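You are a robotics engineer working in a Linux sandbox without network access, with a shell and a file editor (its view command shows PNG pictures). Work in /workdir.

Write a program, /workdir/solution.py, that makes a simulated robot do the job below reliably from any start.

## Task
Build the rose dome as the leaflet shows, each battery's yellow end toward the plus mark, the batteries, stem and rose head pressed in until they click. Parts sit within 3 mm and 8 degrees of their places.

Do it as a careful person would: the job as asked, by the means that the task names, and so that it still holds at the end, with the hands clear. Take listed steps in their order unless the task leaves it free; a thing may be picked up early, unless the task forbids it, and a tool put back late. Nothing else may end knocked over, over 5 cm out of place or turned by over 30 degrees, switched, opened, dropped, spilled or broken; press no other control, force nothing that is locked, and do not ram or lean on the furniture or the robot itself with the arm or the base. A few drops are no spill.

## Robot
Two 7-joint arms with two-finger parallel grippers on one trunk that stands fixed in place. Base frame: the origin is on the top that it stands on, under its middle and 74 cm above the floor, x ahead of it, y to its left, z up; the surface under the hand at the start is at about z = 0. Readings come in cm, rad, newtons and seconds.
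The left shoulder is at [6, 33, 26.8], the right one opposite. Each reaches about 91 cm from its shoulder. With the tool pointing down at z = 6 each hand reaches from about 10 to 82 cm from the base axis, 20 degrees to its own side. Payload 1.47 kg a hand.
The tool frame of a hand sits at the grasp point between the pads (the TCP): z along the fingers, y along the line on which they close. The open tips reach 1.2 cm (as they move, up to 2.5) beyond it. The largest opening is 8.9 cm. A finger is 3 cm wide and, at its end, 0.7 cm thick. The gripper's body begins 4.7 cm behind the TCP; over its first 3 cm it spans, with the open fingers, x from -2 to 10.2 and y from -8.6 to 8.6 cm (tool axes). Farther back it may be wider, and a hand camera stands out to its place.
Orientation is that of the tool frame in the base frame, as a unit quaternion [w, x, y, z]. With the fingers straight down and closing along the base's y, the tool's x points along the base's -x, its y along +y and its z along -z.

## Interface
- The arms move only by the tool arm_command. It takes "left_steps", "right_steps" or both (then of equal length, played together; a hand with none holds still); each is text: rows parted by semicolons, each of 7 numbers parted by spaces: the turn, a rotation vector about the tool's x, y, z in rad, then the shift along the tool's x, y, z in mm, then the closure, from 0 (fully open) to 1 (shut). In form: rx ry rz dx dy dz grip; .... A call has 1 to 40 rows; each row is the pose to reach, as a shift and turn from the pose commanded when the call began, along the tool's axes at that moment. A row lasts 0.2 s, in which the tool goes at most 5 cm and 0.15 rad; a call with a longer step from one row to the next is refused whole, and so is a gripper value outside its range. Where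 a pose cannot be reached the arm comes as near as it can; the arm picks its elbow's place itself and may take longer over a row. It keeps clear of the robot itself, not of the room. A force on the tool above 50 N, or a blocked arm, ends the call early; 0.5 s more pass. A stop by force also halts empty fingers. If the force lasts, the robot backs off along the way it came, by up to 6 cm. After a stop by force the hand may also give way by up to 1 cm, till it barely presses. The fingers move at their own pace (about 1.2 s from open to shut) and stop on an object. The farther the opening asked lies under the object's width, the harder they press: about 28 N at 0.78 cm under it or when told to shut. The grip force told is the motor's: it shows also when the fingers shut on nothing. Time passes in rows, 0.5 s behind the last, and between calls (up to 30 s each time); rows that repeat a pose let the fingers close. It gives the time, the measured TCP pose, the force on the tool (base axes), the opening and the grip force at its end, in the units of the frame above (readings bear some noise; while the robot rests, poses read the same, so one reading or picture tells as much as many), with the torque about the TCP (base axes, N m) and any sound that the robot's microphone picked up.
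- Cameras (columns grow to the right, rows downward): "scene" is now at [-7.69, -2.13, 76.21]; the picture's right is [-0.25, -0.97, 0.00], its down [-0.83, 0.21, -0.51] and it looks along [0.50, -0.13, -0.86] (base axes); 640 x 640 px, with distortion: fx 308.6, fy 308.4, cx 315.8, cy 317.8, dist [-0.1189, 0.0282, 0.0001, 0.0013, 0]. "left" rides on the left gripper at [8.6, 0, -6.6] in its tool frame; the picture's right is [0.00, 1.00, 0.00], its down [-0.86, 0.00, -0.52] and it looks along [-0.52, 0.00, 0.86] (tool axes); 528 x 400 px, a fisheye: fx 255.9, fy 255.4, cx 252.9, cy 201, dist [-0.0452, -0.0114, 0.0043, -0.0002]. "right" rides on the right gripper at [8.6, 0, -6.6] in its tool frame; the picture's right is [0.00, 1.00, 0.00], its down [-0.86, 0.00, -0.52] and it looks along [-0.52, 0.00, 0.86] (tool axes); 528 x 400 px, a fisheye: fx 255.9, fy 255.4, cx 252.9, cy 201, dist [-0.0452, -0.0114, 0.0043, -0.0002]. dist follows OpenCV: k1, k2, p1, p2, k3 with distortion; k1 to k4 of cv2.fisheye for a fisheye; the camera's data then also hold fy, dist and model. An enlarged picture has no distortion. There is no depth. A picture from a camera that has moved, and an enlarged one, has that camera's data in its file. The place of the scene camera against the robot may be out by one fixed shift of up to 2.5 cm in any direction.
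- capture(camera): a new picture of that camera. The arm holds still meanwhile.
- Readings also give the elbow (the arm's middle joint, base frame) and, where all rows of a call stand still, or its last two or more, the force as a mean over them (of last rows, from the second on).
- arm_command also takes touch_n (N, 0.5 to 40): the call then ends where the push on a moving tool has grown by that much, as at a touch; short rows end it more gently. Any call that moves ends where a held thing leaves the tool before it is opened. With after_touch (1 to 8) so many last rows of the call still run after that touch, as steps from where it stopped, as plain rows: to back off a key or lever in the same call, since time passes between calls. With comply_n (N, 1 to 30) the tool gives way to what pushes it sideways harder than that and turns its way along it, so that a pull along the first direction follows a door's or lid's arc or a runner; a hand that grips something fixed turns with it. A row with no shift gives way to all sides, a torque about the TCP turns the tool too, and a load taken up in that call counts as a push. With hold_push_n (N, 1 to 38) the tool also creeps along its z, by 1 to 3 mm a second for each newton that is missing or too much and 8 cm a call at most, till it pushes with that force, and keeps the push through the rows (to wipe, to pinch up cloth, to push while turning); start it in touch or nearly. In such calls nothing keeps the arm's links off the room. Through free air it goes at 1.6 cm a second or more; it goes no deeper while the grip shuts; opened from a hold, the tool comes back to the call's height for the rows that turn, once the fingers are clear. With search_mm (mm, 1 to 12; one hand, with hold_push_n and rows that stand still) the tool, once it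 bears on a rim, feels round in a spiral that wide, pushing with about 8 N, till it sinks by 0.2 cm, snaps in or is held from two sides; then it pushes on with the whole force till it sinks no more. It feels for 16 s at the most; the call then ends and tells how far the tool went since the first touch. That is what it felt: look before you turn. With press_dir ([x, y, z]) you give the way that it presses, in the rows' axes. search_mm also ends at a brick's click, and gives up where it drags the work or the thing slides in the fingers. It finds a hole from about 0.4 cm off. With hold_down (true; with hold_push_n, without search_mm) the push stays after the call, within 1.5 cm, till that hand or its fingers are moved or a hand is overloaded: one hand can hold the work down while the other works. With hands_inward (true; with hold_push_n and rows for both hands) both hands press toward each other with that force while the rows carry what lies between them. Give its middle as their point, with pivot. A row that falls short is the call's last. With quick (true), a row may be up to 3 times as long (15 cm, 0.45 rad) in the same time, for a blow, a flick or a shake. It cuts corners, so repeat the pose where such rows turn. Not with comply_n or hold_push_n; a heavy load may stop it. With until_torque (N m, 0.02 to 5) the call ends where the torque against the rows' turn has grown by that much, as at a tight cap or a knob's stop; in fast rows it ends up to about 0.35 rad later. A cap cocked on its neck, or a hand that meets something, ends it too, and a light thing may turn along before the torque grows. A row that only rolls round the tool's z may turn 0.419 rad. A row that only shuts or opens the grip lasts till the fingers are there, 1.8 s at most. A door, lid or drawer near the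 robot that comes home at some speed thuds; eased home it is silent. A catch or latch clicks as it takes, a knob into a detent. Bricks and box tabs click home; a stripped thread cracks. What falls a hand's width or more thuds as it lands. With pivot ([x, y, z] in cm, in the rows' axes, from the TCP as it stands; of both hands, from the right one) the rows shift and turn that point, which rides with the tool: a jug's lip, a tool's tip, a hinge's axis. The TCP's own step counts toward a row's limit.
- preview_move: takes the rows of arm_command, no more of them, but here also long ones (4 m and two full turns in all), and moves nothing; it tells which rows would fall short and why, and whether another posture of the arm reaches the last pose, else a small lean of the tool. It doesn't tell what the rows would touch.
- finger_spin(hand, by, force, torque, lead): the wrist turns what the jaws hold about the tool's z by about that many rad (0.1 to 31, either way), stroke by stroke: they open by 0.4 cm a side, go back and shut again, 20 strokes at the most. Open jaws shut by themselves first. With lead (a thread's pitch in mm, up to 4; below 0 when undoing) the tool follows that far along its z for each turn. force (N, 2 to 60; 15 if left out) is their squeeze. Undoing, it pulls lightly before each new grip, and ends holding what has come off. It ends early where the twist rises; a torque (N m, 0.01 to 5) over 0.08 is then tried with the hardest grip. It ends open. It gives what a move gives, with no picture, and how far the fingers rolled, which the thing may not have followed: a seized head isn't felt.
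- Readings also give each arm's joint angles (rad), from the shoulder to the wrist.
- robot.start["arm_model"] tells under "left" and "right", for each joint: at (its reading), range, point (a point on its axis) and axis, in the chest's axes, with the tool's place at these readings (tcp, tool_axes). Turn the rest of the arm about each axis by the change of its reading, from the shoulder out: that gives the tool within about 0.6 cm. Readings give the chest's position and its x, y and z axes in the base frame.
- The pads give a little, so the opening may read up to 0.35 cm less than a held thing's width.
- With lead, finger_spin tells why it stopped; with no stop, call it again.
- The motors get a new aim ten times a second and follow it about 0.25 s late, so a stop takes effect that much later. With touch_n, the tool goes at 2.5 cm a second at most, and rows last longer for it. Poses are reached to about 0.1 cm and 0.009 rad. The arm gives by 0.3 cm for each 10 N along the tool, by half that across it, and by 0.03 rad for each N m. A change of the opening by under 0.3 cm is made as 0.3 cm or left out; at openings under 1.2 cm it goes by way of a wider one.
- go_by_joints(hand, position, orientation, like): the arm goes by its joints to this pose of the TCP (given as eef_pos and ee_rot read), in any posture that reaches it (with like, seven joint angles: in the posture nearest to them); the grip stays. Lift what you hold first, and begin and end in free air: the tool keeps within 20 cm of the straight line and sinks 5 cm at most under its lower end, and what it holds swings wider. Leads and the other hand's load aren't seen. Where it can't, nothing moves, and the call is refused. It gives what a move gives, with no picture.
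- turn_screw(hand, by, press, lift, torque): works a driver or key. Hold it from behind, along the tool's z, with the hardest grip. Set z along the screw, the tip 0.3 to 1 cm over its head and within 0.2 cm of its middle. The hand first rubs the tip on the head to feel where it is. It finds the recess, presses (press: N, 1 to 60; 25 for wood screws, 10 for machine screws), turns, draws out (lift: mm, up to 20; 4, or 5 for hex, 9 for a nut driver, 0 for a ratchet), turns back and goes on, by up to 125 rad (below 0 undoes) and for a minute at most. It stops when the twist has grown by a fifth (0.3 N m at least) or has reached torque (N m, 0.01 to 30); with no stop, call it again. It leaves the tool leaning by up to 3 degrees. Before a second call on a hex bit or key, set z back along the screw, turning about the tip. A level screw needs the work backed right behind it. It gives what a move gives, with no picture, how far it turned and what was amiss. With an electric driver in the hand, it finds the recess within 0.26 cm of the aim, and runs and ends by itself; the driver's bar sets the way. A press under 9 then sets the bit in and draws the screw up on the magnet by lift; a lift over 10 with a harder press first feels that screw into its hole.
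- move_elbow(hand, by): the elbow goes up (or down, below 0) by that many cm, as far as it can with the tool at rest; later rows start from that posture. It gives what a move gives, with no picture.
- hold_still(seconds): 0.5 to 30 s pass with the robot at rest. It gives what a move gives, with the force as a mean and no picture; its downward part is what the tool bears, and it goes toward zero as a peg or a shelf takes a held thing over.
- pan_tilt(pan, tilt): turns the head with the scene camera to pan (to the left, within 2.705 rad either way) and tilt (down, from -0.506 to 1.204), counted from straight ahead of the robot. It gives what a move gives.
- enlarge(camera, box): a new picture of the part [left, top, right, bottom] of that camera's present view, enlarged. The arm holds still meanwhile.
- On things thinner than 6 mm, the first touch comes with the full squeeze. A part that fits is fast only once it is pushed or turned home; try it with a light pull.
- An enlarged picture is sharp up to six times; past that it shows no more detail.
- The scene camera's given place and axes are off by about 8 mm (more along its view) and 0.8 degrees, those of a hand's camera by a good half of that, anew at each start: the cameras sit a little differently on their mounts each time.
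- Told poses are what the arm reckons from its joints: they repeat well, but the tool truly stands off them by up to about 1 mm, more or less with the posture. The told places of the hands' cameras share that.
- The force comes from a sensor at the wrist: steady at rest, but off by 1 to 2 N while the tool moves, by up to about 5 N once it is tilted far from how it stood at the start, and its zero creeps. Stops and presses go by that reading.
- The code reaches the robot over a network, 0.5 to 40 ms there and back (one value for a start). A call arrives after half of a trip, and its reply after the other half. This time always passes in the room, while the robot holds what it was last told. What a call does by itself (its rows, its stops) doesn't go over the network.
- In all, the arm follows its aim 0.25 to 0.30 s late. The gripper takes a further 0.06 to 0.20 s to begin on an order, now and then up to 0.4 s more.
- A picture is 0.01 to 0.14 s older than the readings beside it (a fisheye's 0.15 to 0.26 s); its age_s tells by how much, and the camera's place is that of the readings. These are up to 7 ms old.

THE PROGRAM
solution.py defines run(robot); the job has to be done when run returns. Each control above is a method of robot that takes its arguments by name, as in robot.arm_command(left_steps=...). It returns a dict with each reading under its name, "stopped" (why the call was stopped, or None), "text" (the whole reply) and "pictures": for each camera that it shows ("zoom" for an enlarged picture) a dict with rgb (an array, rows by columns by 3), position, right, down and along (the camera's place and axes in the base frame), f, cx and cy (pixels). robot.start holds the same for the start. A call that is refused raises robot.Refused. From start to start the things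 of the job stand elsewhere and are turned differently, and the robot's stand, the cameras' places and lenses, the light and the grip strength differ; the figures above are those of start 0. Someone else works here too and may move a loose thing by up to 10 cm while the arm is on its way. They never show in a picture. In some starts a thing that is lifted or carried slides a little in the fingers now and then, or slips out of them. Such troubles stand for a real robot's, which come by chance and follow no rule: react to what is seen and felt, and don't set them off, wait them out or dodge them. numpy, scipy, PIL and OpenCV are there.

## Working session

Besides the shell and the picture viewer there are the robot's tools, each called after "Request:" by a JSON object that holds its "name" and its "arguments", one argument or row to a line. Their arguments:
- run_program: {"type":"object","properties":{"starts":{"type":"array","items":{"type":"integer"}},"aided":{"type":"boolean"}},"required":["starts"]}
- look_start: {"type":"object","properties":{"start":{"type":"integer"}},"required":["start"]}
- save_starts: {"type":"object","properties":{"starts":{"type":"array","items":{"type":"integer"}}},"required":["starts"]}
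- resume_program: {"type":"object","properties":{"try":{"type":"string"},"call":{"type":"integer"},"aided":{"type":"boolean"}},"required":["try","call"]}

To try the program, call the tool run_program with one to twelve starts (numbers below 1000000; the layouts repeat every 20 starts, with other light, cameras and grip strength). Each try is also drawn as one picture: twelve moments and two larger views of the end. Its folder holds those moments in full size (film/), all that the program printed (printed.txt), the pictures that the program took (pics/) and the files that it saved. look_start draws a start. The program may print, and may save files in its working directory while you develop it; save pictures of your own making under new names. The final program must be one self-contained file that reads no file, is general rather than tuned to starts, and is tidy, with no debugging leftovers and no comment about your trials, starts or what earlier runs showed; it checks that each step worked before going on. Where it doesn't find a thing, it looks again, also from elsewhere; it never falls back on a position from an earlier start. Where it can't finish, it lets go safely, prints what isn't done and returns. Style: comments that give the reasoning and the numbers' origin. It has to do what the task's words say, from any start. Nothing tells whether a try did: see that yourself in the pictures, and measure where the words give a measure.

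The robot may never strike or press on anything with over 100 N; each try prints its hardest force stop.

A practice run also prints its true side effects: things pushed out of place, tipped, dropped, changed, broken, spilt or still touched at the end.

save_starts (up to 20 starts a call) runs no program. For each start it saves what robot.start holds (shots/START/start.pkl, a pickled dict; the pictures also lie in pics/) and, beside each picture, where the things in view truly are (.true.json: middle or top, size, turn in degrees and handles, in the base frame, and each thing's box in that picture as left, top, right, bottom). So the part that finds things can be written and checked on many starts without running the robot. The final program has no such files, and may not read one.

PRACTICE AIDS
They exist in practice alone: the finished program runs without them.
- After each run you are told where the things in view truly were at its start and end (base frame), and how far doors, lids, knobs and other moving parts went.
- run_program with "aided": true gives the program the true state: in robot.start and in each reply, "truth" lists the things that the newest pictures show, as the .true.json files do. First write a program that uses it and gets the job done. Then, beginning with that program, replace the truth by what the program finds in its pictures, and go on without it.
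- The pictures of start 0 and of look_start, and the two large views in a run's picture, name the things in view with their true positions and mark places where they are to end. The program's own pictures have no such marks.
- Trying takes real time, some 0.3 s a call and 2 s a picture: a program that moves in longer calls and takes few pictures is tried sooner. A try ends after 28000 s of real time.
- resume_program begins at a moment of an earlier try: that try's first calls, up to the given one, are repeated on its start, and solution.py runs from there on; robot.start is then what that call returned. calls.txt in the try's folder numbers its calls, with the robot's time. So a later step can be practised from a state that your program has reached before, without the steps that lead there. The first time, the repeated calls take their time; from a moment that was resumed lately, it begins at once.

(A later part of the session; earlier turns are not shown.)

```bash
cd /workdir; cat dev/c_cam.py
```

```text
# ---------------------------------------------------------------- pictures

class View:
    """A picture with its camera: maps points of the base frame to pixels and back."""

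    def __init__(self, picture, mount=Pose(), tool=None, gap=FULL_GAP):
        self.rgb, self.tool, self.gap = picture["rgb"], tool, gap
        axes = np.column_stack([picture[k] for k in ("right", "down", "along")])
        self.told = Pose(picture["position"], Rotation.from_matrix(axes).as_matrix())
        self.camera = self.told * mount
        self.focal = np.array([picture["f"], picture.get("fy", picture["f"])])
        self.centre = np.array([picture["cx"], picture["cy"]])
        self.model, self.dist = picture.get("model"), picture.get("dist")
        self.size = np.array(self.rgb.shape[1::-1])

    def pixels(self, points, camera=None):
        c = (camera or self.camera).inverse()(points)
        flat = c[..., :2] / np.maximum(c[..., 2:], 1e-3)
        k = self.dist
        if self.model == "fisheye":
            angle = np.arctan2(length(c[..., :2]), c[..., 2])
            flat = unit(c[..., :2]) * (angle * np.polyval([*k[::-1], 1], angle ** 2))[..., None]
        elif k is not None:
            a, b, r2 = flat[..., 0], flat[..., 1], np.minimum((flat ** 2).sum(-1), 4)
            s = np.polyval([k[4], k[1], k[0], 1], r2)
            flat = np.stack([a * s + 2 * k[2] * a * b + k[3] * (r2 + 2 * a * a),
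                             b * s + k[2] * (r2 + 2 * b * b) + 2 * k[3] * a * b], -1)
        return flat * self.focal + self.centre

    def rays(self, pixels):
        """Directions through these pixels; for enlarged pictures, which have no distortion."""
        flat = (np.asarray(pixels, float) - self.centre) / self.focal
        return unit(np.concatenate([flat, np.ones_like(flat[..., :1])], -1)) @ self.camera.R.T

    def on_level(self, pixels, z):
        rays = self.rays(pixels)
        return self.camera.p + rays * ((z - self.camera.p[2]) / rays[..., 2:])

    @cached_property
    def shades(self):
        """Log of the colours, so that a step between two colours is the same in any light."""
        return np.log(cv2.GaussianBlur(self.rgb.astype(np.float32), (0, 0), 1.0) + 10)

    def scale(self, point):
        """Pixels per cm at this point."""
        return self.focal[0] / max(self.camera.axis @ (point - self.camera.p), 5.0)

    def shows(self, points):
        """Which points lie in the picture and not behind one of the camera's own fingers."""
        pixels = self.pixels(points)
        seen = ((pixels > 3) & (pixels < self.size - 4)).all(-1)
        if self.tool is not None:
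            back, tip = self.tool.inverse(), tip_reach(self.gap)
            eye = back(self.camera.p)
            way = back(points) - eye + 1e-9
            for side in (1, -1):
                corners = np.array([[-FINGER_HALF - 0.1, side * (self.gap / 2 - 0.04), -9],
                                    [FINGER_HALF + 0.1, side * (self.gap / 2 + 1.3), tip + 0.1]])
                hits = (corners[:, None] - eye) / way.reshape(-1, 3)
                enter, leave = hits.min(0).max(1), hits.max(0).min(1)
                seen &= ~((enter < leave) & (enter < 1.03)).reshape(seen.shape)
        return seen


def sample(image, pixels):
    pixels = np.asarray(pixels, np.float32)
    return cv2.remap(image, pixels[..., 0], pixels[..., 1], cv2.INTER_LINEAR,
                     borderMode=cv2.BORDER_REPLICATE)


# ---------------------------------------------------------------- fitting outlines

# An outline is a function from the eye's place, in the thing's own frame, to rows of 12
# numbers: a point on a visible edge, the edge's direction, the way out of the shape, and
# a cue, weights on log red, green and blue whose sum is higher inside than outside.
DARK = np.array([-0.33, -0.33, -0.33])
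BRIGHT = -DARK
YELLOW = np.array([0.4, 0.4, -0.8])
GREEN = np.array([-1.0, 0.8, -0.2])
RED = np.array([0.8, -0.9, -0.1])
WOOD = np.array([1.6, -1.0, -0.8])
PAPER = np.array([-2.0, 0.0, 2.0])
ANY = np.zeros(3)   # any change of colour


def edge_rows(points, along, out, cue):
    return np.hstack([np.broadcast_to(a, np.shape(points)) for a in (points, along, out, cue)])


def rim(z, radius, cue, eye=None, side=1, middle=(0, 0), n=40):
    """A level circle; with eye only its near half (side 1) or far half (side -1)."""
    out = heading(np.arange(n) * TURN / n)
    if eye is not None:
        out = out[side * (out @ eye - radius) > 0.1 * length(eye[:2])]
    return edge_rows(at_height(middle, z) + radius * out, np.cross(UP, out), out, cue)


def stroke(a, b, out, cue, n=10):
    """A straight edge from a to b."""
    a, b = np.array(a, float), np.array(b, float)
    return edge_rows(a + np.linspace(0.08, 0.92, n)[:, None] * (b - a), unit(b - a), out, cue)


def flanks(low, high, radius, cue, eye, n=10):
    """The two straight sides of an upright cylinder; none when it is seen end on."""
    if length(eye[:2]) < max(1.5 * radius, 0.15 * abs(eye[2])):
        return np.zeros((0, 12))
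    spread = np.arccos(radius / length(eye[:2]))
    outs = heading(bearing(eye) + np.array([spread, -spread]))
    return np.vstack([stroke(radius * out + low * UP, radius * out + high * UP, out, cue, n)
                      for out in outs])


def turned(pose, rows):
    """Rows given in the frame pose."""
    return np.hstack([pose(rows[:, :3]), rows[:, 3:6] @ pose.R.T, rows[:, 6:9] @ pose.R.T, rows[:, 9:]])


def in_picture(view, pose, outline):
    """The outline's visible rows, with their pixels and outward normals in the picture."""
    rows = outline(pose.inverse()(view.camera.p))
    rows = rows[view.shows(pose(rows[:, :3]))]
    pixels = view.pixels(pose(rows[:, :3]))
    along, out = (view.pixels(pose(rows[:, :3] + 0.01 * rows[:, k:k + 3])) - pixels for k in (3, 6))
    normals = unit(along)[:, ::-1] * [1, -1]
    return rows, pixels, normals * np.sign((normals * out).sum(1, keepdims=True))


def contrast(steps, cues):
    """How well colour steps (inside minus outside; last axis) agree with their cues."""
    return np.where(cues.any(-1), (steps * cues).sum(-1), length(steps) * 0.58)


def find_edges(view, pose, outline, reach):
    """For each outline point the best edge within reach cm, across the outline.

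    Gives the points, the edges' pixels, their normals and their weights (0: no edge).
    """
    rows, pixels, normals = in_picture(view, pose, outline)
    if not len(rows):
        return rows[:, :3], pixels, normals, np.zeros(0)
    span = max(reach * view.scale(pose.p), 3.5)
    pitch = max(0.5, span / 30)
    across = np.arange(-span - 3 * pitch, span + 3 * pitch, pitch)
    grid = pixels[:, None] + across[:, None] * normals[:, None]
    sideways = normals[:, None, ::-1] * [1, -1]
    profile = sum(sample(view.shades, grid + s * sideways) for s in (-1.5, 0, 1.5)) / 3
    blur = max(1.0, pitch)
    # Scaled so that a sharp edge gives about the size of its step.
    steps = -ndimage.gaussian_filter1d(profile, blur / pitch, axis=1, order=1) * (3 + 2 * blur) / pitch
    strength = contrast(steps, rows[:, None, 9:])
    peaks = (strength[:, 1:-1] >= strength[:, :-2]) & (strength[:, 1:-1] > strength[:, 2:])
    merit = np.sqrt(np.maximum(strength[:, 1:-1], 0)) * peaks * np.exp(-(across[1:-1] / span) ** 2)
    best, each = merit.argmax(1) + 1, np.arange(len(rows))
    left, top, right = (strength[each, best + k] for k in (-1, 0, 1))
    offset = across[best] + pitch * np.clip((left - right) / (2 * (left - 2 * top + right) - 1e-9), -1, 1)
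    weights = np.clip((top - 0.05) / 0.12, 0, 1) * (merit.max(1) > 0)
    return rows[:, :3], pixels + offset[:, None] * normals, normals, weights


def solve_edges(misses, weights, spread, tolerance, start):
    """Robust Gauss-Newton: the numbers, expected within spread of 0, that make misses small."""
    x = start.copy()
    for _ in range(4):
        miss = misses(x)
        J = np.column_stack([(misses(x + 1e-4 * e) - miss) / 1e-4 for e in np.eye(len(x))])
        # Neighbouring edge points err together, so each counts as a quarter of a measurement.
        w = weights / (1 + (miss / tolerance) ** 2) ** 2 / (2 * tolerance) ** 2
        x -= np.linalg.solve(J.T @ (J * w[:, None]) + np.diag(spread ** -2.0),
                             J.T @ (w * miss) + x / spread ** 2)
    return x


def fit(views, outline, guess, spread, reach=0.3, frame=np.eye(3)):
    """Move the pose guess till the outline lies on the edges in all views.

    spread: how far the guess may be off along (cm) and about (rad) the axes of frame.
    Gives the pose and the share of the outline that has an edge on it.
    """
    def moved(x):
        return Pose(guess.p + frame @ x[:3], rot(frame @ x[3:]) @ guess.R)

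    def misses(x):
        pose = moved(x)
        return np.concatenate([((view.pixels(pose(points)) - pixels) * normals).sum(1)
                               / view.scale(guess.p)
                               for view, (points, pixels, normals, _) in zip(views, found)])

    x, finest = np.zeros(6), 1.0 / min(view.scale(guess.p) for view in views)
    for share in (1, 0.7, 0.45, 0.3, 0.2, 0.2):
        found = [find_edges(view, moved(x), outline, reach * share) for view in views]
        weights = np.concatenate([f[3] for f in found])
        if weights.sum() < 6:
            return guess, 0.0
        x = solve_edges(misses, weights, np.array(spread, float), max(reach * share / 3, finest), x)
    return moved(x), float(np.mean(weights * (np.abs(misses(x)) < max(0.035, 1.5 * finest))))


def search(view, outline, guesses, reach, level=UP):
    """Slide each guess across the picture by up to reach cm; gives the best pose and its score.

    The shift is made in the plane at right angles to level.
    """
    scale = view.scale(guesses[0].p)
    shrink = max(1.0, reach * scale / 40, scale / 30)
    image = cv2.GaussianBlur(view.shades, (0, 0), 0.6 * shrink)
    n = int(reach * scale / shrink) + 1
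    shifts = np.mgrid[-n:n + 1, -n:n + 1].reshape(2, -1).T * shrink
    shifts = shifts[length(shifts) <= reach * scale + shrink]
    best = guesses[0], 0.0
    for guess in guesses:
        rows, pixels, normals = in_picture(view, guess, outline)
        if len(rows) < 8:
            continue
        grid, side = pixels[:, None] + shifts, 1.5 * shrink * normals[:, None]
        strength = contrast(sample(image, grid - side) - sample(image, grid + side), rows[:, None, 9:])
        score = np.tanh(strength / 0.25).mean(0)
        if score.max() > best[1]:
            anchor = guess(rows[:, :3].mean(0))
            ray = view.rays(view.pixels(anchor) + shifts[score.argmax()])
            reached = view.camera.p + ray * (level @ (anchor - view.camera.p)) / (level @ ray)
            best = guess.shifted(reached - anchor), float(score.max())
    return best


def scan(view, rows, yaws, middle, radius, pitch):
    """Try an outline, as seen from above, at every place of the table near middle and at each yaw.

    Gives the best few poses with their scores (0 to 1).
    """
    n, margin = int(radius / pitch), int(length(rows[:, :2]).max() / pitch) + 3
    grid = at_height(middle, 0) + pitch * np.mgrid[-n - margin:n + margin + 1, -n - margin:n + margin + 1,
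                                                   0:1][..., 0].transpose(1, 2, 0)
    image = cv2.GaussianBlur(view.shades, (0, 0), max(0.01, 0.5 * pitch * view.scale(at_height(middle, 0)) - 1))
    # The picture is laid flat once for each height and cue, so that trying all places is a shift.
    kinds, kind = np.unique(np.column_stack([np.round(2 * rows[:, 2]) / 2, rows[:, 9:]]), axis=0, return_inverse=True)
    flat = [sample(image @ np.float32(k[1:] / 0.3), view.pixels(grid + k[0] * UP)) for k in kinds]
    scores = np.zeros((len(yaws), 2 * n + 1, 2 * n + 1), np.float32)
    for score, yaw in zip(scores, yaws):
        at = turned(upright([0, 0, 0], yaw), rows)
        inside, outside = (np.rint(at[:, :2] / pitch + s * at[:, 6:8]).astype(int) + margin for s in (-1.1, 1.1))
        for k, (a, b), (c, d) in zip(kind.ravel(), inside, outside):
            step = flat[k][a:a + 2 * n + 1, b:b + 2 * n + 1] - flat[k][c:c + 2 * n + 1, d:d + 2 * n + 1]
            score += np.clip(step, -1, 1, out=step)
    places = grid[margin:-margin, margin:-margin]
    best = scores.max(0) / len(rows) * view.shows(places + rows[:, 2].max() * UP)
    found = []
    for _ in range(6):
        i, j = np.unravel_index(best.argmax(), best.shape)
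        found.append((upright(places[i, j], yaws[scores[:, i, j].argmax()]), float(best[i, j])))
        best[length(places - places[i, j]) < 1.5 + 0.3 * margin * pitch] = 0
    return found


def crossing(eyes, points, guess):
    """Where the lines from the eyes through these points meet; guess settles what they leave open."""
    across = [np.eye(3) - np.outer(way, way) for way in unit(np.array(points) - eyes)]
    weak = 0.001 * np.eye(3)
    return np.linalg.solve(sum(across) + weak, sum(a @ eye for a, eye in zip(across, eyes)) + weak @ guess)


def locate(views, outline, guesses, reach, spread):
    """Find an outline within reach cm of one of the guesses in each view, then fit it in all."""
    found = [search(view, outline, guesses, reach) for view in views]
    best = max(found, key=lambda f: f[1])[0]
    middle = best.R @ outline(100 * UP)[:, :3].mean(0)
    points = [pose.p + middle for pose, _ in found]
    met = crossing([view.camera.p for view in views], points, best.p + middle) - middle
    if length(met - best.p) < 3 * spread[2] + 0.3:
        best = Pose(met, best.R)
    return fit(views, outline, best, spread)


def calibrate(views, poses, outline):
    """The camera's true pose in its told frame, from views of one thing that stands on the table.

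    poses: the thing as fitted in each view alone, which pins down its edges there.
    Gives that mount and the thing's pose.
    """
    found = [find_edges(view, pose, outline, 0.06) for view, pose in zip(views, poses)]

    def unpack(x):
        return Pose(x[:3], rot(x[3:6])), upright(at_height(poses[0].p, 0) + x[6:9], poses[0].yaw + x[9])

    def misses(x):
        mount, pose = unpack(x)
        return np.concatenate([((view.pixels(pose(points), view.told * mount) - pixels) * normals).sum(1)
                               / view.scale(poses[0].p)
                               for view, (points, pixels, normals, _) in zip(views, found)])

    # A mount is off by about 5 mm and half a degree; the arm knows the table's height to 1 mm.
    spread = np.array([0.5, 0.5, 0.5, 0.01, 0.01, 0.01, 2, 2, 0.03, 0.2])
    x = np.zeros(10)
    for tolerance in (1.0, 0.3, 0.1):
        x = solve_edges(misses, np.concatenate([f[3] for f in found]), spread, tolerance, x)
    return unpack(x)
```

```bash
cd /workdir; cat dev/d_parts.py; cat dev/e_things.py
```

```text
# ---------------------------------------------------------------- the parts' outlines

# Sizes are in cm, measured on the parts with the calibrated hand cameras. Each part's frame
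# has its origin in the middle of its foot and z up, as it stands in the finished dome.
DECK, POST_TOP, POST_R = 2.4, 6.4, 0.675   # base: its deck and the post in the middle
MARK_X, MARK_R = 3.41, 1.065               # the plus mark lies toward +x, the minus toward -x
CRADLE_Y, CRADLE_Z = 2.9, 2.63             # the floors of the two battery cradles
CELL_R, CELL_HALF = 0.725, 2.4             # battery; its yellow end lies toward +x
STEM_R, STEM_LENGTH = 0.28, 7.7
HUB_R, HUB_HOLE = 0.65, 0.35               # the tubes of the leaves and of the rose head
DOME_R, KNOB_R, KNOB_TOP, FLANGE = 6.05, 1.1, 20.8, 18.0
BLOOM_Z, BLOOM_R = 4.2, 2.5                # the rose head's red ball
LEAFLET_BACK, LEAFLET_TOP = 14.3, 26.5     # its top edge, from its lower one


def base_outline(eye):
    rows = [rim(DECK, MARK_R, YELLOW, middle=(MARK_X, 0)), rim(DECK, MARK_R, GREEN, middle=(-MARK_X, 0)),
            rim(POST_TOP, POST_R, DARK, eye, -1, n=24), flanks(DECK + 0.5, POST_TOP, POST_R, DARK, eye)]
    for y in (CRADLE_Y, -CRADLE_Y):
        for side in (1, -1):
            z = DECK if side * (eye[1] - y) > 0 else CRADLE_Z
            edge = y + side * 0.675
            rows.append(stroke((-1.3, edge, z), (1.3, edge, z), side * Y, DARK, 6))
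    return np.vstack(rows)


def battery_outline(eye):
    lying = Pose(CELL_R * UP, rot(np.pi / 2 * Y))   # its own axis as z
    eye = lying.inverse()(eye)
    upper = lambda z, cue: rim(z, CELL_R, cue, at_height(eye, 0), 1, n=16)
    band, green_end, yellow_end = upper(1.0, YELLOW - GREEN), upper(-CELL_HALF, GREEN), upper(CELL_HALF, YELLOW)
    band[:, 6:9], green_end[:, 6:9], yellow_end[:, 6:9] = -UP, -UP, UP
    return turned(lying, np.vstack([flanks(-CELL_HALF, 1.0, CELL_R, GREEN, eye), band, green_end, yellow_end,
                                    flanks(1.0, CELL_HALF, CELL_R, YELLOW, eye, 6)]))


def tube(height, radius, hole, cue, eye):
    """An upright tube, seen from above: its hole, its lit top and its silhouette."""
    return np.vstack([rim(height, hole, DARK, n=24), rim(height, radius, cue, eye, -1, n=24),
                      rim(height, radius, BRIGHT, eye, 1, n=24)])


def cover_outline(eye):
    return np.vstack([tube(4.0, 1.21, 0.75, -YELLOW, eye), rim(2.35, 5.0, GREEN, eye, -1),
                      rim(0, 5.22, GREEN, eye, 1)])


def ring_outline(eye):
    lamps = [rim(1.1, 0.185, YELLOW, middle=1.755 * heading(k * TURN / 8), n=6) for k in range(8)]
    return np.vstack([rim(1.1, 2.2, BRIGHT, n=32), rim(1.1, 1.3, DARK, n=24), *lamps])


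def stem_outline(eye):
    return np.vstack([flanks(2.6, STEM_LENGTH - 0.2, STEM_R, GREEN, eye, 20),
                      rim(STEM_LENGTH - 0.05, STEM_R - 0.04, GREEN, eye, -1, n=16),
                      rim(2.0, HUB_R, GREEN, eye, -1, n=16), rim(1.6, HUB_R, GREEN, eye, 1, n=16)])


def blades(corners, count, cue):
    """So many like leaves round the z axis; corners: one leaf's edge, anticlockwise."""
    rows = []
    for k in range(count):
        edge = np.transpose(corners) @ rot(k * TURN / count * UP).T
        rows += [stroke(a, b, unit(np.cross(b - a, UP)), cue, 2) for a, b in zip(edge, edge[1:])]
    return np.vstack(rows)


def leaves_outline(height, count, corners):
    edges = blades(corners, count, GREEN)
    return lambda eye: np.vstack([tube(height, HUB_R, HUB_HOLE, GREEN, eye), rim(0, HUB_R, GREEN, eye, 1, n=24),
                                  flanks(0, height / 2, HUB_R, GREEN, eye, 4), edges])


pair_outline = leaves_outline(1.8, 2, [[0.89, 1.44, 2.23, 3.02, 3.81, 4.68, 3.81, 3.02, 2.23, 1.44, 0.89],
                                       [-0.53, -0.88, -1.08, -0.99, -0.62, 0.0, 0.9, 1.27, 1.44, 1.14, 0.68],
                                       [0.86, 1.25, 1.6, 1.51, 1.65, 1.5, 1.62, 1.71, 1.5, 1.12, 0.99]])
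trio_outline = leaves_outline(1.8, 3, [[0.8, 1.15, 1.65, 2.15, 2.65, 3.21, 2.65, 2.15, 1.65, 1.15, 0.8],
                                       [-0.21, -0.41, -0.58, -0.61, -0.47, -0.07, 0.71, 0.97, 0.98, 0.71, 0.38],
                                       [0.85, 1.19, 1.39, 1.38, 1.47, 1.25, 1.51, 1.48, 1.41, 1.13, 0.91]])
star_outline = leaves_outline(1.2, 5, [[0.89, 1.25, 1.61, 1.91, 1.61, 1.25, 0.89],
                                       [-0.34, -0.39, -0.27, 0.0, 0.27, 0.39, 0.34],
                                       [1.03, 1.12, 1.08, 1.02, 1.08, 1.12, 1.03]])
TAILS = turned(Pose(R=rot(np.radians(-50) * UP)), blades(
    [[1.6, 2.8, 3.7, 4.63, 4.62, 3.7, 2.8, 1.6], [-0.46, -0.59, -0.67, -0.75, 1.08, 0.84, 0.61, 0.33],
     [0.55, 0.53, 0.35, 0.16, 0.16, 0.35, 0.53, 0.55]], 2, RED))


def bow_outline(eye):
    """Its ring and two flat tails; the loops, along x, look different from every side."""
    return np.vstack([tube(1.39, 1.49, 1.16, RED, eye), rim(0, 1.49, RED, eye, 1, n=24), TAILS])


def socket_outline(eye):
    """The green tube under the rose head, seen from any side."""
    rows = [flanks(0, 1.1, HUB_R - 0.02, GREEN, eye), rim(0, HUB_R - 0.02, GREEN, eye, 1 if eye[2] > 0 else -1, n=24)]
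    if eye[2] < -0.3 * length(eye[:2]):
        rows.append(rim(0, HUB_HOLE, DARK, n=12))
    return np.vstack(rows)


def knob_outline(eye):
    return np.vstack([rim(KNOB_TOP - 0.1, KNOB_R - 0.08, YELLOW, eye, -1, n=24),
                      flanks(FLANGE + 0.6, KNOB_TOP - 0.2, KNOB_R, YELLOW, eye),
                      rim(FLANGE, 1.66, YELLOW, eye, -1, n=32), rim(FLANGE - 0.4, 1.66, YELLOW, eye, 1, n=32)])


def dome_outline(eye):
    """The glass hardly shows; its gold knob and the gold band round its foot do."""
    return np.vstack([knob_outline(eye), rim(0, DOME_R - 0.05, YELLOW + DARK, eye, 1),
                      rim(0.35, DOME_R, YELLOW + DARK, eye, -1)])


def slab_outline(half_x, half_y, top):
    corners = [(half_x, -half_y, top), (half_x, half_y, top), (-half_x, half_y, top), (-half_x, -half_y, top)]
    corners = np.array(corners + corners[:1])
    edges = np.vstack([stroke(a, b, unit(np.cross(b - a, UP)), WOOD, 14) for a, b in zip(corners, corners[1:])])
    return lambda eye: edges


def leaflet_outline(eye):
    """Its sloping face: the lower edge runs along y through the origin, the top lies toward +x."""
    foot, top = np.array([0, 21, 0.1]), np.array([0.55 * LEAFLET_BACK, 21, 0.55 * LEAFLET_TOP])
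    flip = np.array([1, -1, 1])
    return np.vstack([stroke(foot, foot * flip, -X, PAPER, 24), stroke(foot, top, Y, PAPER, 14),
                      stroke(foot * flip, top * flip, -Y, PAPER, 14)])


# ---------------------------------------------------------------- the things on the table

ABOVE = 100 * UP


def by_hue(rows):
    """The same rows, deaf to brightness: shadows and black things then count for nothing."""
    cues = rows[:, 9:]
    tinted = np.ptp(cues, axis=1, keepdims=True) > 0
    return np.hstack([rows[:, :9], np.where(tinted, 1.5 * (cues - cues.mean(1, keepdims=True)), cues)])


def widened(rows, by):
    """The same rows, scanned with a longer step from inside to outside."""
    return rows * ([1] * 6 + [by] * 3 + [1] * 3)


def beads(radius, z, size, count, turn=0.0):
    """So many spheres of this size on a level circle."""
    middles = radius * heading(turn + np.arange(count) * TURN / count) + z * UP
    return np.column_stack([middles, np.full(count, size)])


def pole(heights, size):
    return np.array([(0, 0, z, size) for z in heights], float)


class Thing:
    """Something that is found from above and that the arms keep clear of."""

    def __init__(self, name, outline, solid, turns, core, sure, plan=None, pitch=0.25):
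        self.name, self.outline = name, outline
        self.solid = np.vstack(solid)   # spheres that fill it
        self.turns = turns              # how often it looks the same in a full turn; 0: round
        self.core = core                # radius of the patch of table that it has to itself
        self.sure = sure                # scan score from which it counts as seen
        self.plan = outline(ABOVE) if plan is None else plan
        self.pitch = pitch
        self.pose = None                # unknown till it is seen
        self.seat = None                # its pose in the base's frame, once it is fitted

    def yaws(self):
        """Steps that move its outer edge by under three scan cells."""
        if not self.turns:
            return np.zeros(1)
        span = TURN / self.turns
        return np.linspace(0, span, int(span * length(self.plan[:, :2]).max() / (2.6 * self.pitch)) + 2)[:-1]

    def obstacles(self):
        return [balls(placed(self.pose.p[None], self.pose.R[None], self.solid)[0])]


class Board(Thing):
    """A wooden plate; parts may lie on it."""

    def __init__(self, name, half, pegs, turns, sure, pitch):
        super().__init__(name, slab_outline(*half), pegs, turns, 0, sure, pitch=pitch)
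        self.half = np.array(half)

    def obstacles(self):
        return super().obstacles() + [block(self.pose, self.half)]


class Leaflet(Thing):
    def __init__(self):
        super().__init__("leaflet", leaflet_outline, [pole([0], 0)], 1, 0, 0.45,
                         widened(leaflet_outline(ABOVE), 1.5), 0.5)

    def yaws(self):
        return np.radians(np.arange(-30, 31, 2.0))   # it stands facing the robot

    def obstacles(self):
        back, face = self.pose.inverse(), unit([-LEAFLET_TOP, 0, LEAFLET_BACK])

        def distance(points):
            p = back(points)
            return np.maximum.reduce([p @ face, np.abs(p[..., 1]) - 21, p[..., 2] - LEAFLET_TOP, p[..., 0] - 19.3])
        return [distance]


# ---------------------------------------------------------------- the parts and their grips

ROUND = np.arange(16) * TURN / 16
LEANS = (0.0, 0.22, -0.22, 0.42, -0.42)


class Grip:
    """Where the tool is in the part's frame when it holds it, and how wide it opens before."""

    def __init__(self, pose, wide, cost):
        self.pose, self.wide, self.cost = pose, wide, cost


def grips(sides, leans, low, contact, width, wide, across=0.0, cost=0.0):
    """Grips from above with the camera toward each of the bearings sides.

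    The fingers' lowest corner is at height low, and at height contact the pads' middle is on
    the part's axis. across: the grip's middle lies so far off the axis, along the tool's y.
    """
    made = []
    for lean in leans:
        slope, rise = np.tan(abs(lean)) + 1e-9, contact - low
        covered = min(rise / slope, 2 * FINGER_HALF / np.cos(lean) - rise * slope)
        way = 1 if lean >= 0 else -1
        for side in sides:
            R = pointing_down(side, lean)
            corner = low * UP + way * (covered - rise * slope) / 2 * heading(side)
            tcp = corner + R @ [-way * FINGER_HALF, across, -tip_reach(width)]
            made.append(Grip(Pose(tcp, R), wide, cost + 5 * abs(lean)))
    return made


class Part(Thing):
    """A thing that is built in: how it is gripped and where it goes."""

    def fitting(self, grips, widths, height, lead, click=False, squeeze=0.0):
        self.grips = grips
        self.widths = widths     # least and greatest opening while it is held
        self.height = height     # of its foot in the finished dome
        self.lead = lead         # how far above that it meets what guides it
        self.click = click
        self.squeeze = squeeze   # the opening that is asked for to hold it
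        return self

    def seats(self):
        """Its poses in the finished dome, in the base's frame; the leaflet lines all up with x."""
        count = self.turns or len(ROUND)
        return [upright(self.height * UP, k * TURN / count) for k in range(count)]


class Battery(Part):
    def __init__(self):
        solid = [(x, 0, CELL_R, CELL_R) for x in np.linspace(-1.8, 1.8, 5)]
        super().__init__("battery", battery_outline, solid, 1, 0.7, 0.75, by_hue(battery_outline(ABOVE)))
        self.fitting(grips([0, np.pi], LEANS, 0.25, CELL_R, 1.4, 3.4), (1.1, 1.7), CRADLE_Z + 0.05, 1.5, click=True)

    def seats(self):
        """In either cradle, rolled by 0.2 rad: leaning so, the inner finger misses the post."""
        middle = Pose(CELL_R * UP)
        return [Pose([0, side * CRADLE_Y, self.height]) * middle * Pose(R=rot(-0.2 * side * X)) * middle.inverse()
                for side in (1, -1)]


class Rose(Part):
    """It lies on its side. The pads take its bloom from above; the tool leans to stand it up."""

    def __init__(self):
        solid = [pole([BLOOM_Z], BLOOM_R), pole([0.6], 0.85), pole([1.8], 1.1)]
        super().__init__("rose head", socket_outline, solid, 0, 2.0, 0.85, by_hue(rim(2.4, 2.3, RED)), 0.4)
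        made = []
        for lean in np.radians([35, 45, 55, 65, 75, 85]):
            for side in ROUND:
                R = pointing_down(side, lean)
                # The tips reach 1.3 cm past the bloom's middle.
                made.append(Grip(Pose(BLOOM_Z * UP + R[:, 2] * (1.3 - tip_reach(5.0)), R), 7.2, 2 * abs(lean - 0.9)))
        self.fitting(made, (4.0, 5.8), 11.6, 0.9, click=True)


def leaf_part(name, outline, count, height, leaf, sure, pitch, plan):
    solid = [pole([0.6, height - 0.6], 0.7)] + [beads(r, z, size, count) for r, z, size in leaf]
    return Part(name, outline, solid, count, 0.7, sure, plan, pitch)


def along_leaves(count, leans, low, contact, width, across):
    """One pad on a leaf's tip, the other against the two leaves opposite."""
    leaves = np.arange(count) * TURN / count
    return [grip for way in (1, -1) for grip in grips(leaves + way * np.pi / 2, leans, low, contact,
                                                      width, width + 1.7, way * across)]


def make_parts():
    """The parts in the leaflet's order."""
    cover = Part("moss cover", cover_outline, [beads(3.9, 1.3, 1.35, 16), pole([1.4], 1.4), pole([2.9], 1.3)],
                 0, 5.0, 0.65, by_hue(np.vstack([rim(1.5, 5.2, GREEN), rim(4, 1.2, -YELLOW, n=12)])), 0.4)
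    cover.fitting(grips(ROUND, LEANS, 2.95, 3.6, 2.3, 4.2), (1.9, 2.7), DECK, 4.0)

    ring = Part("light ring", ring_outline, [beads(1.7, 0.55, 0.58, 12)], 8, 2.0, 0.73, ring_outline(ABOVE)[:56], 0.2)
    ring.fitting(grips(ROUND, LEANS, 0.2, 0.7, 4.3, 6.0), (3.8, 4.7), 5.2, 1.2)

    shaft = np.vstack([rim(z + 1.2, STEM_R, GREEN, n=8) for z in (3, 4, 5, 6, 7, 7.5)] + [rim(3.2, HUB_R, GREEN, n=16)])
    stem = Part("stem", stem_outline, [pole(np.arange(0.3, 7.5, 0.59), 0.33), pole([1.8], 0.68)], 0, 0.7, 0.5, shaft, 0.2)
    stem.fitting(grips(ROUND, LEANS[:3], 2.1, 3.6, 0.6, 3.0), (0.3, 0.9), 4.8, 1.6, click=True)

    pair = leaf_part("leaf pair", pair_outline, 2, 1.8, [(1.5, 1.1, 0.8), (2.5, 1.3, 1.2), (3.8, 1.5, 0.8)],
                     0.7, 0.25, pair_outline(ABOVE)[48:])
    pair.fitting(grips([0, np.pi], LEANS, 0.3, 1.2, 2.0, 4.4), (1.1, 2.8), 6.8, 5.7)

    trio = leaf_part("leaf trio", trio_outline, 3, 1.8, [(1.4, 1.2, 0.6), (2.3, 1.2, 0.8)],
                     0.72, 0.25, trio_outline(ABOVE)[48:])
    trio.fitting(along_leaves(3, LEANS, 0.3, 1.3, 4.8, 0.78), (3.6, 5.3), 8.6, 3.9)

    star = leaf_part("sepal star", star_outline, 5, 1.2, [(1.4, 1.0, 0.45)], 0.5, 0.2,
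                     np.vstack([star_outline(ABOVE)[48:], widened(by_hue(rim(1.1, 1.55, GREEN, n=20)), 3.5)]))
    star.fitting(along_leaves(5, (0.0, 0.18, -0.18, 0.35, -0.35), 0.2, 1.05, 3.45, 0.17), (2.7, 3.9), 10.4, 2.1)

    # The thin gold band is scanned as two steps, each with its inner sample on the band.
    band = [rim(0.2, DOME_R - 0.1 + 0.27 * way, way * (YELLOW + DARK), n=24) for way in (1, -1)]
    dome = Part("dome", dome_outline, [beads(5.1, 1.0, 1.0, 16), pole([6.1, 9, 11.6], 6.1), pole([18, 19.7], 1.2)], 0, 5.8,
                0.36, np.vstack(band + [rim(FLANGE, 1.66, YELLOW, n=32), rim(20.5, KNOB_R, YELLOW, n=16)]))
    dome.fitting(grips(ROUND, LEANS, 18.5, 19.7, 2.1, 4.2), (1.7, 2.5), 1.6, 3.6)

    loops = [beads(r, z, size, 2) for r, z, size in ((2.2, 0.8, 0.6), (3.7, 1.0, 1.0), (3.9, 1.9, 0.9))]
    tails = [beads(r, 0.4, size, 2, np.radians(-48)) for r, size in ((2.4, 0.5), (3.9, 0.8))]
    bow = Part("bow", bow_outline, [pole([0.6], 1.4), *loops, *tails], 2, 1.5, 0.62, by_hue(bow_outline(ABOVE)))
    # Its ring is soft: an opening of 2.7 cm holds it with 2 to 3 N and leaves it round.
    bow.fitting(grips([-0.47, np.pi - 0.47], LEANS, 0.2, 0.8, 2.8, 4.3), (2.5, 3.1), 1.6 + FLANGE, 2.8, squeeze=2.7)
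    return [Battery(), Battery(), cover, ring, stem, pair, trio, star, Rose(), dome, bow]


def make_base():
    solid = [beads(6.5, 0.8, 0.9, 28), beads(3.9, 1.9, 1.5, 12), pole([3.0, 3.9, 4.8, 5.7], 0.72)]
    return Thing("base", base_outline, solid, 1, 7.0, 0.72, base_outline(ABOVE)[::2], 0.33)


def make_boards():
    """The peg board, with the stem's socket at (-8.5, 4), and the small battery rest."""
    pegs = [(0, 4, 1.7, 0.3), (8.5, 4, 1.7, 0.3), (-5.5, -4.5, 1.7, 0.3), (5.5, -4.5, 1.7, 0.3), (-8.5, 4, 1.9, 0.9)]
    return [Board("peg board", (12, 8, 1.0), pegs, 2, 0.55, 0.5), Board("rest", (4, 4, 0.8), [pole([0], 0)], 4, 0.58, 0.33)]
```

```bash
cd /workdir; cat dev/f_table.py dev/x_exp.py dev/scan1.py dev/mklib.sh dev/mkx.sh dev/truth.py; cat /tmp/t.py
```

```text
# ---------------------------------------------------------------- what is known of the table

class Table:
    """The things and where they were last seen."""

    def __init__(self):
        self.leaflet, self.boards, self.base, self.parts = Leaflet(), make_boards(), make_base(), make_parts()
        self.cover, self.ring, self.stem = self.parts[2:5]
        self.rose, self.dome = self.parts[8:10]
        # Plain shapes are looked for last, when the others have claimed their places.
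        self.things = [self.leaflet, *self.boards, self.base] + [self.parts[i] for i in (2, 8, 9, 10, 0, 1, 5, 6, 3, 7, 4)]

    def middle(self, thing, pose=None):
        return (pose or thing.pose)(BLOOM_Z * UP if thing is self.rose else np.zeros(3))

    def possible(self, thing, pose, view):
        """Not so, if another thing is there, or the leaflet is in the way: it shows the parts too."""
        p = pose.p
        if not -5 < p[0] < 74 or any(length(p[:2] - foot) < 8 for foot in ([6, 33], [6, -33], [0, 0])):
            return False
        if thing is self.leaflet:
            return p[0] > 35 and abs(p[1]) < 35
        if self.leaflet.pose is not None:
            way = p + np.linspace(0.02, 1, 40)[:, None] * (view.camera.p - p)
            if self.leaflet.obstacles()[0](way).min() < -0.3:
                return False
        return not any(other is not thing and other.pose is not None and other.core and thing.core
                       and length((self.middle(other) - p)[:2]) < other.core + thing.core - 0.5
                       for other in self.things)

    def spot(self, thing, views, near=None, radius=34.0, raised=0.0):
        """Scan the views for a thing, near a place or under each camera; gives pose and score."""
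        plan = turned(Pose(raised * UP), thing.plan)
        hits = [(pose, score, view) for view in views
                for pose, score in scan(view, plan, thing.yaws(), view.camera.p if near is None else near, radius, thing.pitch)
                if score > 0.7 * thing.sure and self.possible(thing, pose, view)]
        best, merit = None, 0.0
        for pose, score, view in hits:
            same = [h for h in hits if h[2] is not view and length(h[0].p - pose.p) < 2.5]
            total = score + 0.15 * max([h[1] for h in same], default=0)
            if score >= thing.sure and total > merit:
                best, merit = [(pose, score, view)] + same, total
        if best is None:
            return None, 0.0
        pose, height = best[0][0], plan[:, 2].mean() * UP
        met = crossing([h[2].camera.p for h in best], [h[0].p + height for h in best], pose.p + height) - height
        return Pose(met if thing.core and -1.5 < met[2] < 2.5 else pose.p, pose.R), best[0][1]

# scratch cell for experiments with the truth
import pickle, time
from PIL import Image
np.set_printoptions(precision=3,suppress=True,linewidth=200)
_log=[None]
def log(*a):
    if _log[0] is None: _log[0]=open('log.txt','a')
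    print(*a,file=_log[0],flush=True)
def keep(name,view):
    Image.fromarray(view.rgb).save(name+'.png'); pickle.dump({k:((v.p,v.R) if isinstance(v,Pose) else v) for k,v in view.__dict__.items() if k!='shades'},open(name+'.pkl','wb'))
def load(name):
    v=View.__new__(View); d=pickle.load(open(name,'rb'))
    v.__dict__={k:(Pose(*x) if k in('told','camera','tool') and x is not None else x) for k,x in d.items()}; v.__dict__.setdefault('gap',8.88); return v
CAM=Pose([8.62,0,-6.55],Rotation.from_matrix(np.array([[0,1,0],[-.856,0,-.517],[-.517,0,.856]]).T).as_matrix())
class XCell:
    def __init__(s,robot):
        for n in('left','right'):
            if n not in robot.start['pictures']:
                r=robot.capture(camera=n); robot.start['pictures'][n]=r['pictures'][n]
        s.robot=robot; s.last=robot.start; s.hands=[Hand(s,'left'),Hand(s,'right')]; s.L,s.Rt=s.hands
        s.obs={'table':lambda p:p[...,2],'wall':lambda p:76-p[...,0],'mast':cylinder([0,0],5,4.5),'neck':cylinder([0,0],3.5,8),'bar':block(Pose([-1,0,8.7]),np.array([7,1.8,1.2])),'post':block(Pose([-9.5,0,45],rot(-.26*Y)),np.array([1.2,1,37]))}
        s.T={}
        s.update()
    def update(s):
        k=0
        for t in s.last.get('truth',[]):
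            n=t['name'].split()[-1]
            if n=='battery': n+=str(k); k+=1
            if n=='block': continue
            s.T[n]=t; c=np.array(t['centre']); sz=np.array(t['size'])
            if n in('base','cover','dome','stem','ring','head'): s.obs[n]=cylinder(c,sz[0]/2,c[2]+sz[2]/2)
            elif n=='leaflet':
                P=upright(c,np.radians(t['yaw'])+np.pi/2); s.obs[n]=block(P*Pose([6,0,-6],rot(.62*Y)),np.array([6,21,18]))
            else: s.obs[n]=block(upright(c,np.radians(t['yaw'])),sz/2)
    def obstacles(s,ignore=()): return [o for n,o in s.obs.items() if n not in ignore]
    def go(s,h,ways,gap=None,ignore=()):
        c,q=h.postures(ways,h.gap if gap is None else gap,ignore=ignore)
        for i in np.argsort(c)[:5]:
            if np.isfinite(c[i]) and h.travel(ways[i][0],q[i]):
                log('go',h.name,ways[i][0].p,'cost %.2f'%c[i],'dq',np.abs(h.q-q[i]).max().round(2),'err',(h.pose.p-ways[i][0].p),s.last['clock']); return i
        log('NO WAY',h.name,ways[0][0].p,np.sort(c)[:3]); return None
    def park(s,h):
        sg=1 if h.name=='left' else -1
        s.go(h,[[Pose([14,sg*68,36],pointing_down(a))] for a in np.arange(0,6.28,.5)])
    def shot(s,h,P,rad):
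        tool=h.pose; cam=tool*CAM
        v=View(dict(s.robot.start['pictures'].get(h.name) or FISH,position=cam.p,right=cam.R[:,0],down=cam.R[:,1],along=cam.R[:,2]))
        u=v.pixels(np.array(P,float)); w=max(256*rad/length(P-cam.p),44)
        r=s.robot.enlarge(camera=h.name,box=[max(0,int(u[0]-w)),max(0,int(u[1]-w)),min(528,int(u[0]+w)),min(400,int(u[1]+w))])
        s.zoomreply=r
        return View(r['pictures']['zoom'],h.mount,tool,h.gap)
    def look(s,h,P,dist,elev,sides,rad,name=None):
        # camera looks at P from bearing side at this elevation
        ways=[]
        for a in sides:
            d=heading(a)*np.cos(elev)+UP*np.sin(elev)
            R=pointing_down(a,np.radians(58.9)-elev)
            ways.append([Pose(np.array(P)+d*dist-R@CAM.p,R)])
        if s.go(h,ways) is None: return None
        v=s.shot(h,np.array(P,float),rad)
        if name: keep(name,v)
        return v
FISH=dict(rgb=np.zeros((400,528,3),np.uint8),f=255.9,fy=255.4,cx=252.9,cy=201,dist=np.array([-0.0452,-0.0114,0.0043,-0.0002]),model='fisheye')
ALL=np.arange(0,6.28,.3927)

def draw(view,pose,outline,name=None,im=None,col=(255,0,255)):
    im=view.rgb.copy() if im is None else im
    for u in in_picture(view,pose,outline)[1]: cv2.circle(im,(int(round(u[0]*16)),int(round(u[1]*16))),20,col,-1,cv2.LINE_AA,4)
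    if name: Image.fromarray(im).save(name+'.png')
    return im
def xcal(c,h,tag=''):
    t=c.T['base']; B=upright(at_height(t['centre'],0),np.radians(t['yaw'])); V=[];P=[]
    out=bearing(B.p-h.chain.shoulder)
    for k,(a,e,d,off) in enumerate([(-2.0,59,24,0),(-1.0,80,22,9),(0,59,30,-11),(0,45,20,0),(1.0,75,26,-9),(2.0,59,22,9)]):
        ways=[]
        for da in (0,.3,-.3,.6,-.6):
            s=out+a+da; e_=np.radians(e); dd=heading(s)*np.cos(e_)+UP*np.sin(e_); R=pointing_down(s,np.radians(58.9)-e_)
            ways.append([Pose(B.p+3*UP+dd*d-R@CAM.p+off*R[:,1],R)])
        for w in ways:
            if c.go(h,[w]) is not None: break
        else: continue
        v=c.shot(h,B.p+3*UP,6.5); keep(f'cal{h.name}{k}{tag}',v)
        p,_=search(v,base_outline,[B],1.5); p,s=fit([v],base_outline,p,[1,1,1,.05,.05,.1]); V.append(v);P.append(p); log('  view',k,p.p,round(s,2))
    h.mount,B=calibrate(V,P,base_outline); log('MOUNT',h.name,h.mount.p,rotvec(h.mount.R),'base',B.p,np.degrees(B.yaw).round(2),'true',t['centre'],t['yaw'])
    return B

def st(h,tag=''):
    r=h.cell.last
    log(tag,'p',h.pose.p,'gap',h.gap,'ff',h.reading('finger_force'),'F',h.force,'M',h.reading('moment'),'stop',(r['stopped'] or '')[:75],{k:v for k,v in r.items() if k not in('text','pictures','truth','stopped','chest position','chest axes','head pan, tilt','clock','stops so far') and not k.startswith(('left','right','stopped'))})
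def tpose(t):
    c=np.array(t['centre']); return upright([c[0],c[1],t['foot_top_z'][0]],np.radians(t['yaw']))
def look_truth(c,cam='scene',show=()):
    c.last=dict(c.last,truth=c.robot.capture(camera=cam)['truth']); c.update()
    for t in c.last['truth']:
        if any(s in t['name'] for s in show): log('   TRUTH',t['name'],t['centre'],t['yaw'],t['tilt'],t['foot_top_z'])
def xplan(c,hands,P,grips,seats,gap,up,ignore=(),hover=8):
    best=None
    for h in hands:
        ways=[[(P*g).shifted(hover*UP),P*g] for g in grips]
        c1,q1=h.postures(ways,gap,ignore=ignore,other=False)
        ways2=[[(s*g).shifted(up*UP),s*g] for g in grips for s in seats]
        c2,q2=h.postures(ways2,gap,ignore=('base','cover','stem','ring','dome','pair','trio','star','head')+tuple(ignore),other=False)
        tot=c1[:,None]+c2.reshape(len(grips),-1); i,j=np.unravel_index(tot.argmin(),tot.shape)
        if best is None or tot[i,j]<best[0]: best=(tot[i,j],h,grips[i],seats[j],q1[i],q2[i*len(seats)+j])
    log('plan',best[0],best[1].name); assert np.isfinite(best[0])
    return best[1:]
def xpark(c,h):
    sg=1 if h.name=='left' else -1
    if length(h.pose.p-[-4,sg*74,38])>5: h.go([[Pose([-4,sg*74,38],pointing_down(a))] for a in ALL])
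def grip_at(tipz,gap,yaw,lean=0.,shift=(0,0,0)):
    R=pointing_down(yaw,lean); return Pose(np.array(shift)+tipz*UP-R[:,2]*tip_reach(gap),R)
def xpick(c,h,P,g,q,gap,close,hover=8,lift=10):
    xpark(c,h.other); h.set_gap(gap)
    assert h.travel((P*g).shifted(hover*UP),q)
    h.line((P*g).shifted(1.5*UP)); h.line(P*g,step=.5,touch_n=8); st(h,'down')
    h.set_gap(close); st(h,'closed'); h.line(h.aim.shifted(lift*UP),step=1.5); st(h,'lifted')
def xpress(h,limit,ref,zero,step=6):
    out=h.aim.p-h.chain.shoulder; ff=out*[1,1,0]*out[2]/(out[0]**2+out[1]**2)
    for i in range(14):
        felt=h.force-zero
        if felt[2]>limit-2: break
        dz=min(step,limit-felt[2])*.03
        h.send([h.aim.shifted(-dz*UP+dz*ff+.01*felt*[1,1,0])]) if False else None
        to=h.aim.shifted(-dz*UP+dz*ff+.01*felt*[1,1,0]); h.cell.last=h.robot.arm_command(**{f'{h.name}_steps':h.rows([to])}); h.aim=to
        r=h.cell.last
        log('   press aim',h.aim.p-ref,'at',h.pose.p-ref,'F',h.force-zero,'M',h.reading('moment'),h.gap,r['stopped'],r.get('heard'))
        if r['stopped']: h.aim=h.pose; break
        if r.get('heard'): return True
    return False
def xrelax(h):
    to=Pose(h.pose.p,h.aim.R); h.cell.last=h.robot.arm_command(**{f'{h.name}_steps':h.rows([to])}); h.aim=to; st(h,'relaxed')

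def xtruth(c,start):
    import sys; sys.path.insert(0,'/workdir/dev'); from truth import truth
    c.last=dict(c.last,truth=truth(start)); c.update()
def xplace(c,h,seat,g,q2,up,gap,off=(0,0,0),name='',snap=False,search=True):
    T=(seat*g).shifted(np.array(off))
    assert h.travel(T.shifted((up+2)*UP),q2); keep(name+'0',h.shot(seat.p+up*UP,6))
    h.line(T.shifted(up*UP)); zero=h.force
    stop=h.line(T.shifted(-.3*UP),step=.3,touch_n=3); st(h,'touch'); log('above seat',h.pose.p-T.p)
    if h.pose.p[2]-T.p[2]>(1.2 if snap else .3) and search:
        keep(name+'1',h.shot(seat.p+up*UP,4))
        h.send([h.aim]*3,hold_push_n=6,search_mm=4); st(h,'search'); log('above seat',h.pose.p-T.p)
        h.line(Pose(at_height(h.pose.p,T.p[2]-.3),T.R),step=.3,touch_n=3); st(h,'touch'); log('above seat',h.pose.p-T.p)
    if snap: xpress(h,42,T.p,zero,5); xrelax(h)
    h.set_gap(gap); st(h,'open'); h.line(h.aim.shifted(9*UP)); keep(name+'2',h.shot(seat.p,6))

def meet(views,pixels):
    A=np.zeros((3,3));b=np.zeros(3)
    for v,u in zip(views,pixels):
        d=v.rays(u); Q=np.eye(3)-np.outer(d,d); A+=Q; b+=Q@v.camera.p
    return np.linalg.solve(A,b)
def red(v):
    s=v.shades; m=(s[...,0]-np.maximum(s[...,1],s[...,2])>.55).astype(np.uint8)
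    n,lab,st,cen=cv2.connectedComponentsWithStats(m); k=1+st[1:,4].argmax()
    hull=cv2.convexHull(np.argwhere(lab==k)[:,::-1].astype(np.int32)); M=cv2.moments(hull)
    return np.array([M['m10'],M['m01']])/M['m00'],M['m00']
def smodel(d):
    h,r,ri=d
    return lambda eye: np.vstack([flanks(0,h,r,GREEN,eye),rim(0,r,GREEN,eye,1 if eye[2]>0 else -1,n=24)]+([rim(0,ri,DARK,n=16)] if eye[2]<-2 else []))
def rose(V):
    c=[red(v) for v in V]; C=meet(V,[a for a,_ in c])
    log('C',C,[np.sqrt(a/np.pi).round(2)/v.scale(C) for (_,a),v in zip(c,V)],[ (v.pixels(C)-u)/v.scale(C) for (u,_),v in zip(c,V)])
    k=np.arange(1500)+.5; D=heading(k*2.39996)*np.sqrt(1-(1-2*k/1500)**2)[:,None]+UP*(1-2*k/1500)[:,None]
    sc=0
    for v in V:
        g=v.shades[...,1]-v.shades[...,0]; g=cv2.GaussianBlur(np.clip(g-np.median(g),0,.3),(0,0),.35*v.scale(C)); P=C-3.6*D
        u=v.pixels(P); hid=(length(u-v.pixels(C))<2.2*v.scale(C))&(D@v.camera.axis<0)
        sc=sc+np.where(hid,.08,sample(g,u[:,None])[:,0])
    d=D[sc.argmax()]; log('dir',d,sc.max())
    return Pose(C-4.2*d,between(UP,d)),C

SOCK=smodel([1.2,.635,.35])
def xmounts(c,f):
    for h,m in zip(c.hands,pickle.load(open(f,'rb'))): h.mount=Pose(*m)
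import sys,time; sys.path.insert(0,'dev')
from xlib import *
from truth import truth
def tp(t,n):
    c=np.array(t['centre']);y=np.radians(t['yaw'])
    if n=='trio': c=c-.55*heading(y)
    if n=='leaflet': c=c-9.65*heading(y+np.pi/2); y+=np.pi/2
    return c,y
res={}
for s in map(int,sys.argv[1:]):
    V=[load(f'sv/{s}/w{k}.pkl') for k in range(7)]; T=Table(); t0=time.time(); o=[]
    for th in T.things:
        P,sc=T.spot(th,V); n=th.name.split()[-1]
        if P is not None: th.pose=P if th is not T.rose else Pose(P.p-BLOOM_Z*UP+2.4*UP)
        tt=[tp(t,n) for t in truth(s) if t['name'].endswith(n)]
        if P is None: o.append(n[:4]+':NONE'); continue
        if not tt: o.append(f'{n[:4]}:{sc*100:.0f}?'); continue
        c,y=min(tt,key=lambda t:length((t[0]-P.p)[:2])); e=length((c-P.p)[:2]); dy=np.degrees(wrap(y-P.yaw,TURN/th.turns)) if th.turns and n!='ring' else 0
        res.setdefault(n,[]).append((sc,e,abs(dy),P.p[2]))
        if e>1.6 or abs(dy)>14: o.append(f'{n[:4]}:{sc*100:.0f} e{e:.1f} y{dy:.0f} {P.p.round()}')
    print(s,'%.1fs'%(time.time()-t0),*o)
for n,r in res.items(): r=np.array(r); print(n,'minscore %.2f maxerr %.1f yaw %.0f z %.1f..%.1f'%(r[:,0].min(),r[:,1].max(),r[:,2].max(),r[:,3].min(),r[:,3].max()))
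#!/bin/bash
cd /workdir; cat dev/a_geom.py dev/b_arm.py dev/c_cam.py dev/[d-g]_*.py dev/x_exp.py > dev/xlib.py
#!/bin/bash
# usage: mkx.sh <<EOF (experiment body)
cd /workdir; cat dev/a_geom.py dev/b_arm.py dev/c_cam.py $(ls dev/d_*.py 2>/dev/null) dev/x_exp.py > dev/xlib.py; cat dev/xlib.py - > solution.py; python3 -c "import solution"
import json,pickle
def truth(s):
    th={}
    for c in ['scene','left','right']:
        for t in json.load(open(f'/workdir/shots/{s%20}/pics/000_{c}.true.json'))['things']:
            th[(t['name'],tuple(t['centre']))]=t
    return list(th.values())
import sys; sys.path.insert(0,'dev')
from leaf0 import *
def bat(d):
    def o(eye):
        lying=Pose(CELL_R*UP,rot(np.pi/2*Y)); e=lying.inverse()(eye); rows=[flanks(d[0],d[1],d[3],GREEN,e),flanks(d[1],d[2],d[3],YELLOW,e,6)]
        for z,cue,out in((d[1],YELLOW-GREEN,-1),(d[0],GREEN,-1),(d[2],YELLOW,1)):
            faces=z!=d[1] and out*(e[2]-z)>0
            r=rim(z,d[3]-(0 if z==d[1] else d[4]),GREEN if faces else cue,at_height(e,0),-1 if faces else 1,n=24); r[:,6:9]=out*UP; rows.append(r)
        return turned(lying,np.vstack(rows))
    return o
d0=np.array([-2.4,1.0,2.4,.725,.03]); V=[];Ps=[]
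for s,fs in ((10,sorted(glob.glob('runs/007_start10/battery0_?.pkl'))),(2,sorted(glob.glob('runs/006_start2/battery0_?.pkl')))):
    for f in fs:
        v=load(f); t=min([t for t in truth(s) if t['name']=='battery'],key=lambda t:length(v.pixels(np.array(t['centre']))-264)); P=upright(at_height(t['centre'],0),np.radians(t['yaw']))
        V.append(v); Ps.append(search(v,bat(d0),[P],1.6,level=v.camera.axis)[0]); print(t['centre'],t['size'])
Ps,d0=bundle2(V,Ps,bat,d0,.3); print(d0,[P.p for P in Ps])
for k,(v,P) in enumerate(zip(V,Ps)): draw(v,P,bat(d0),f'/tmp/l_b{k}')
```

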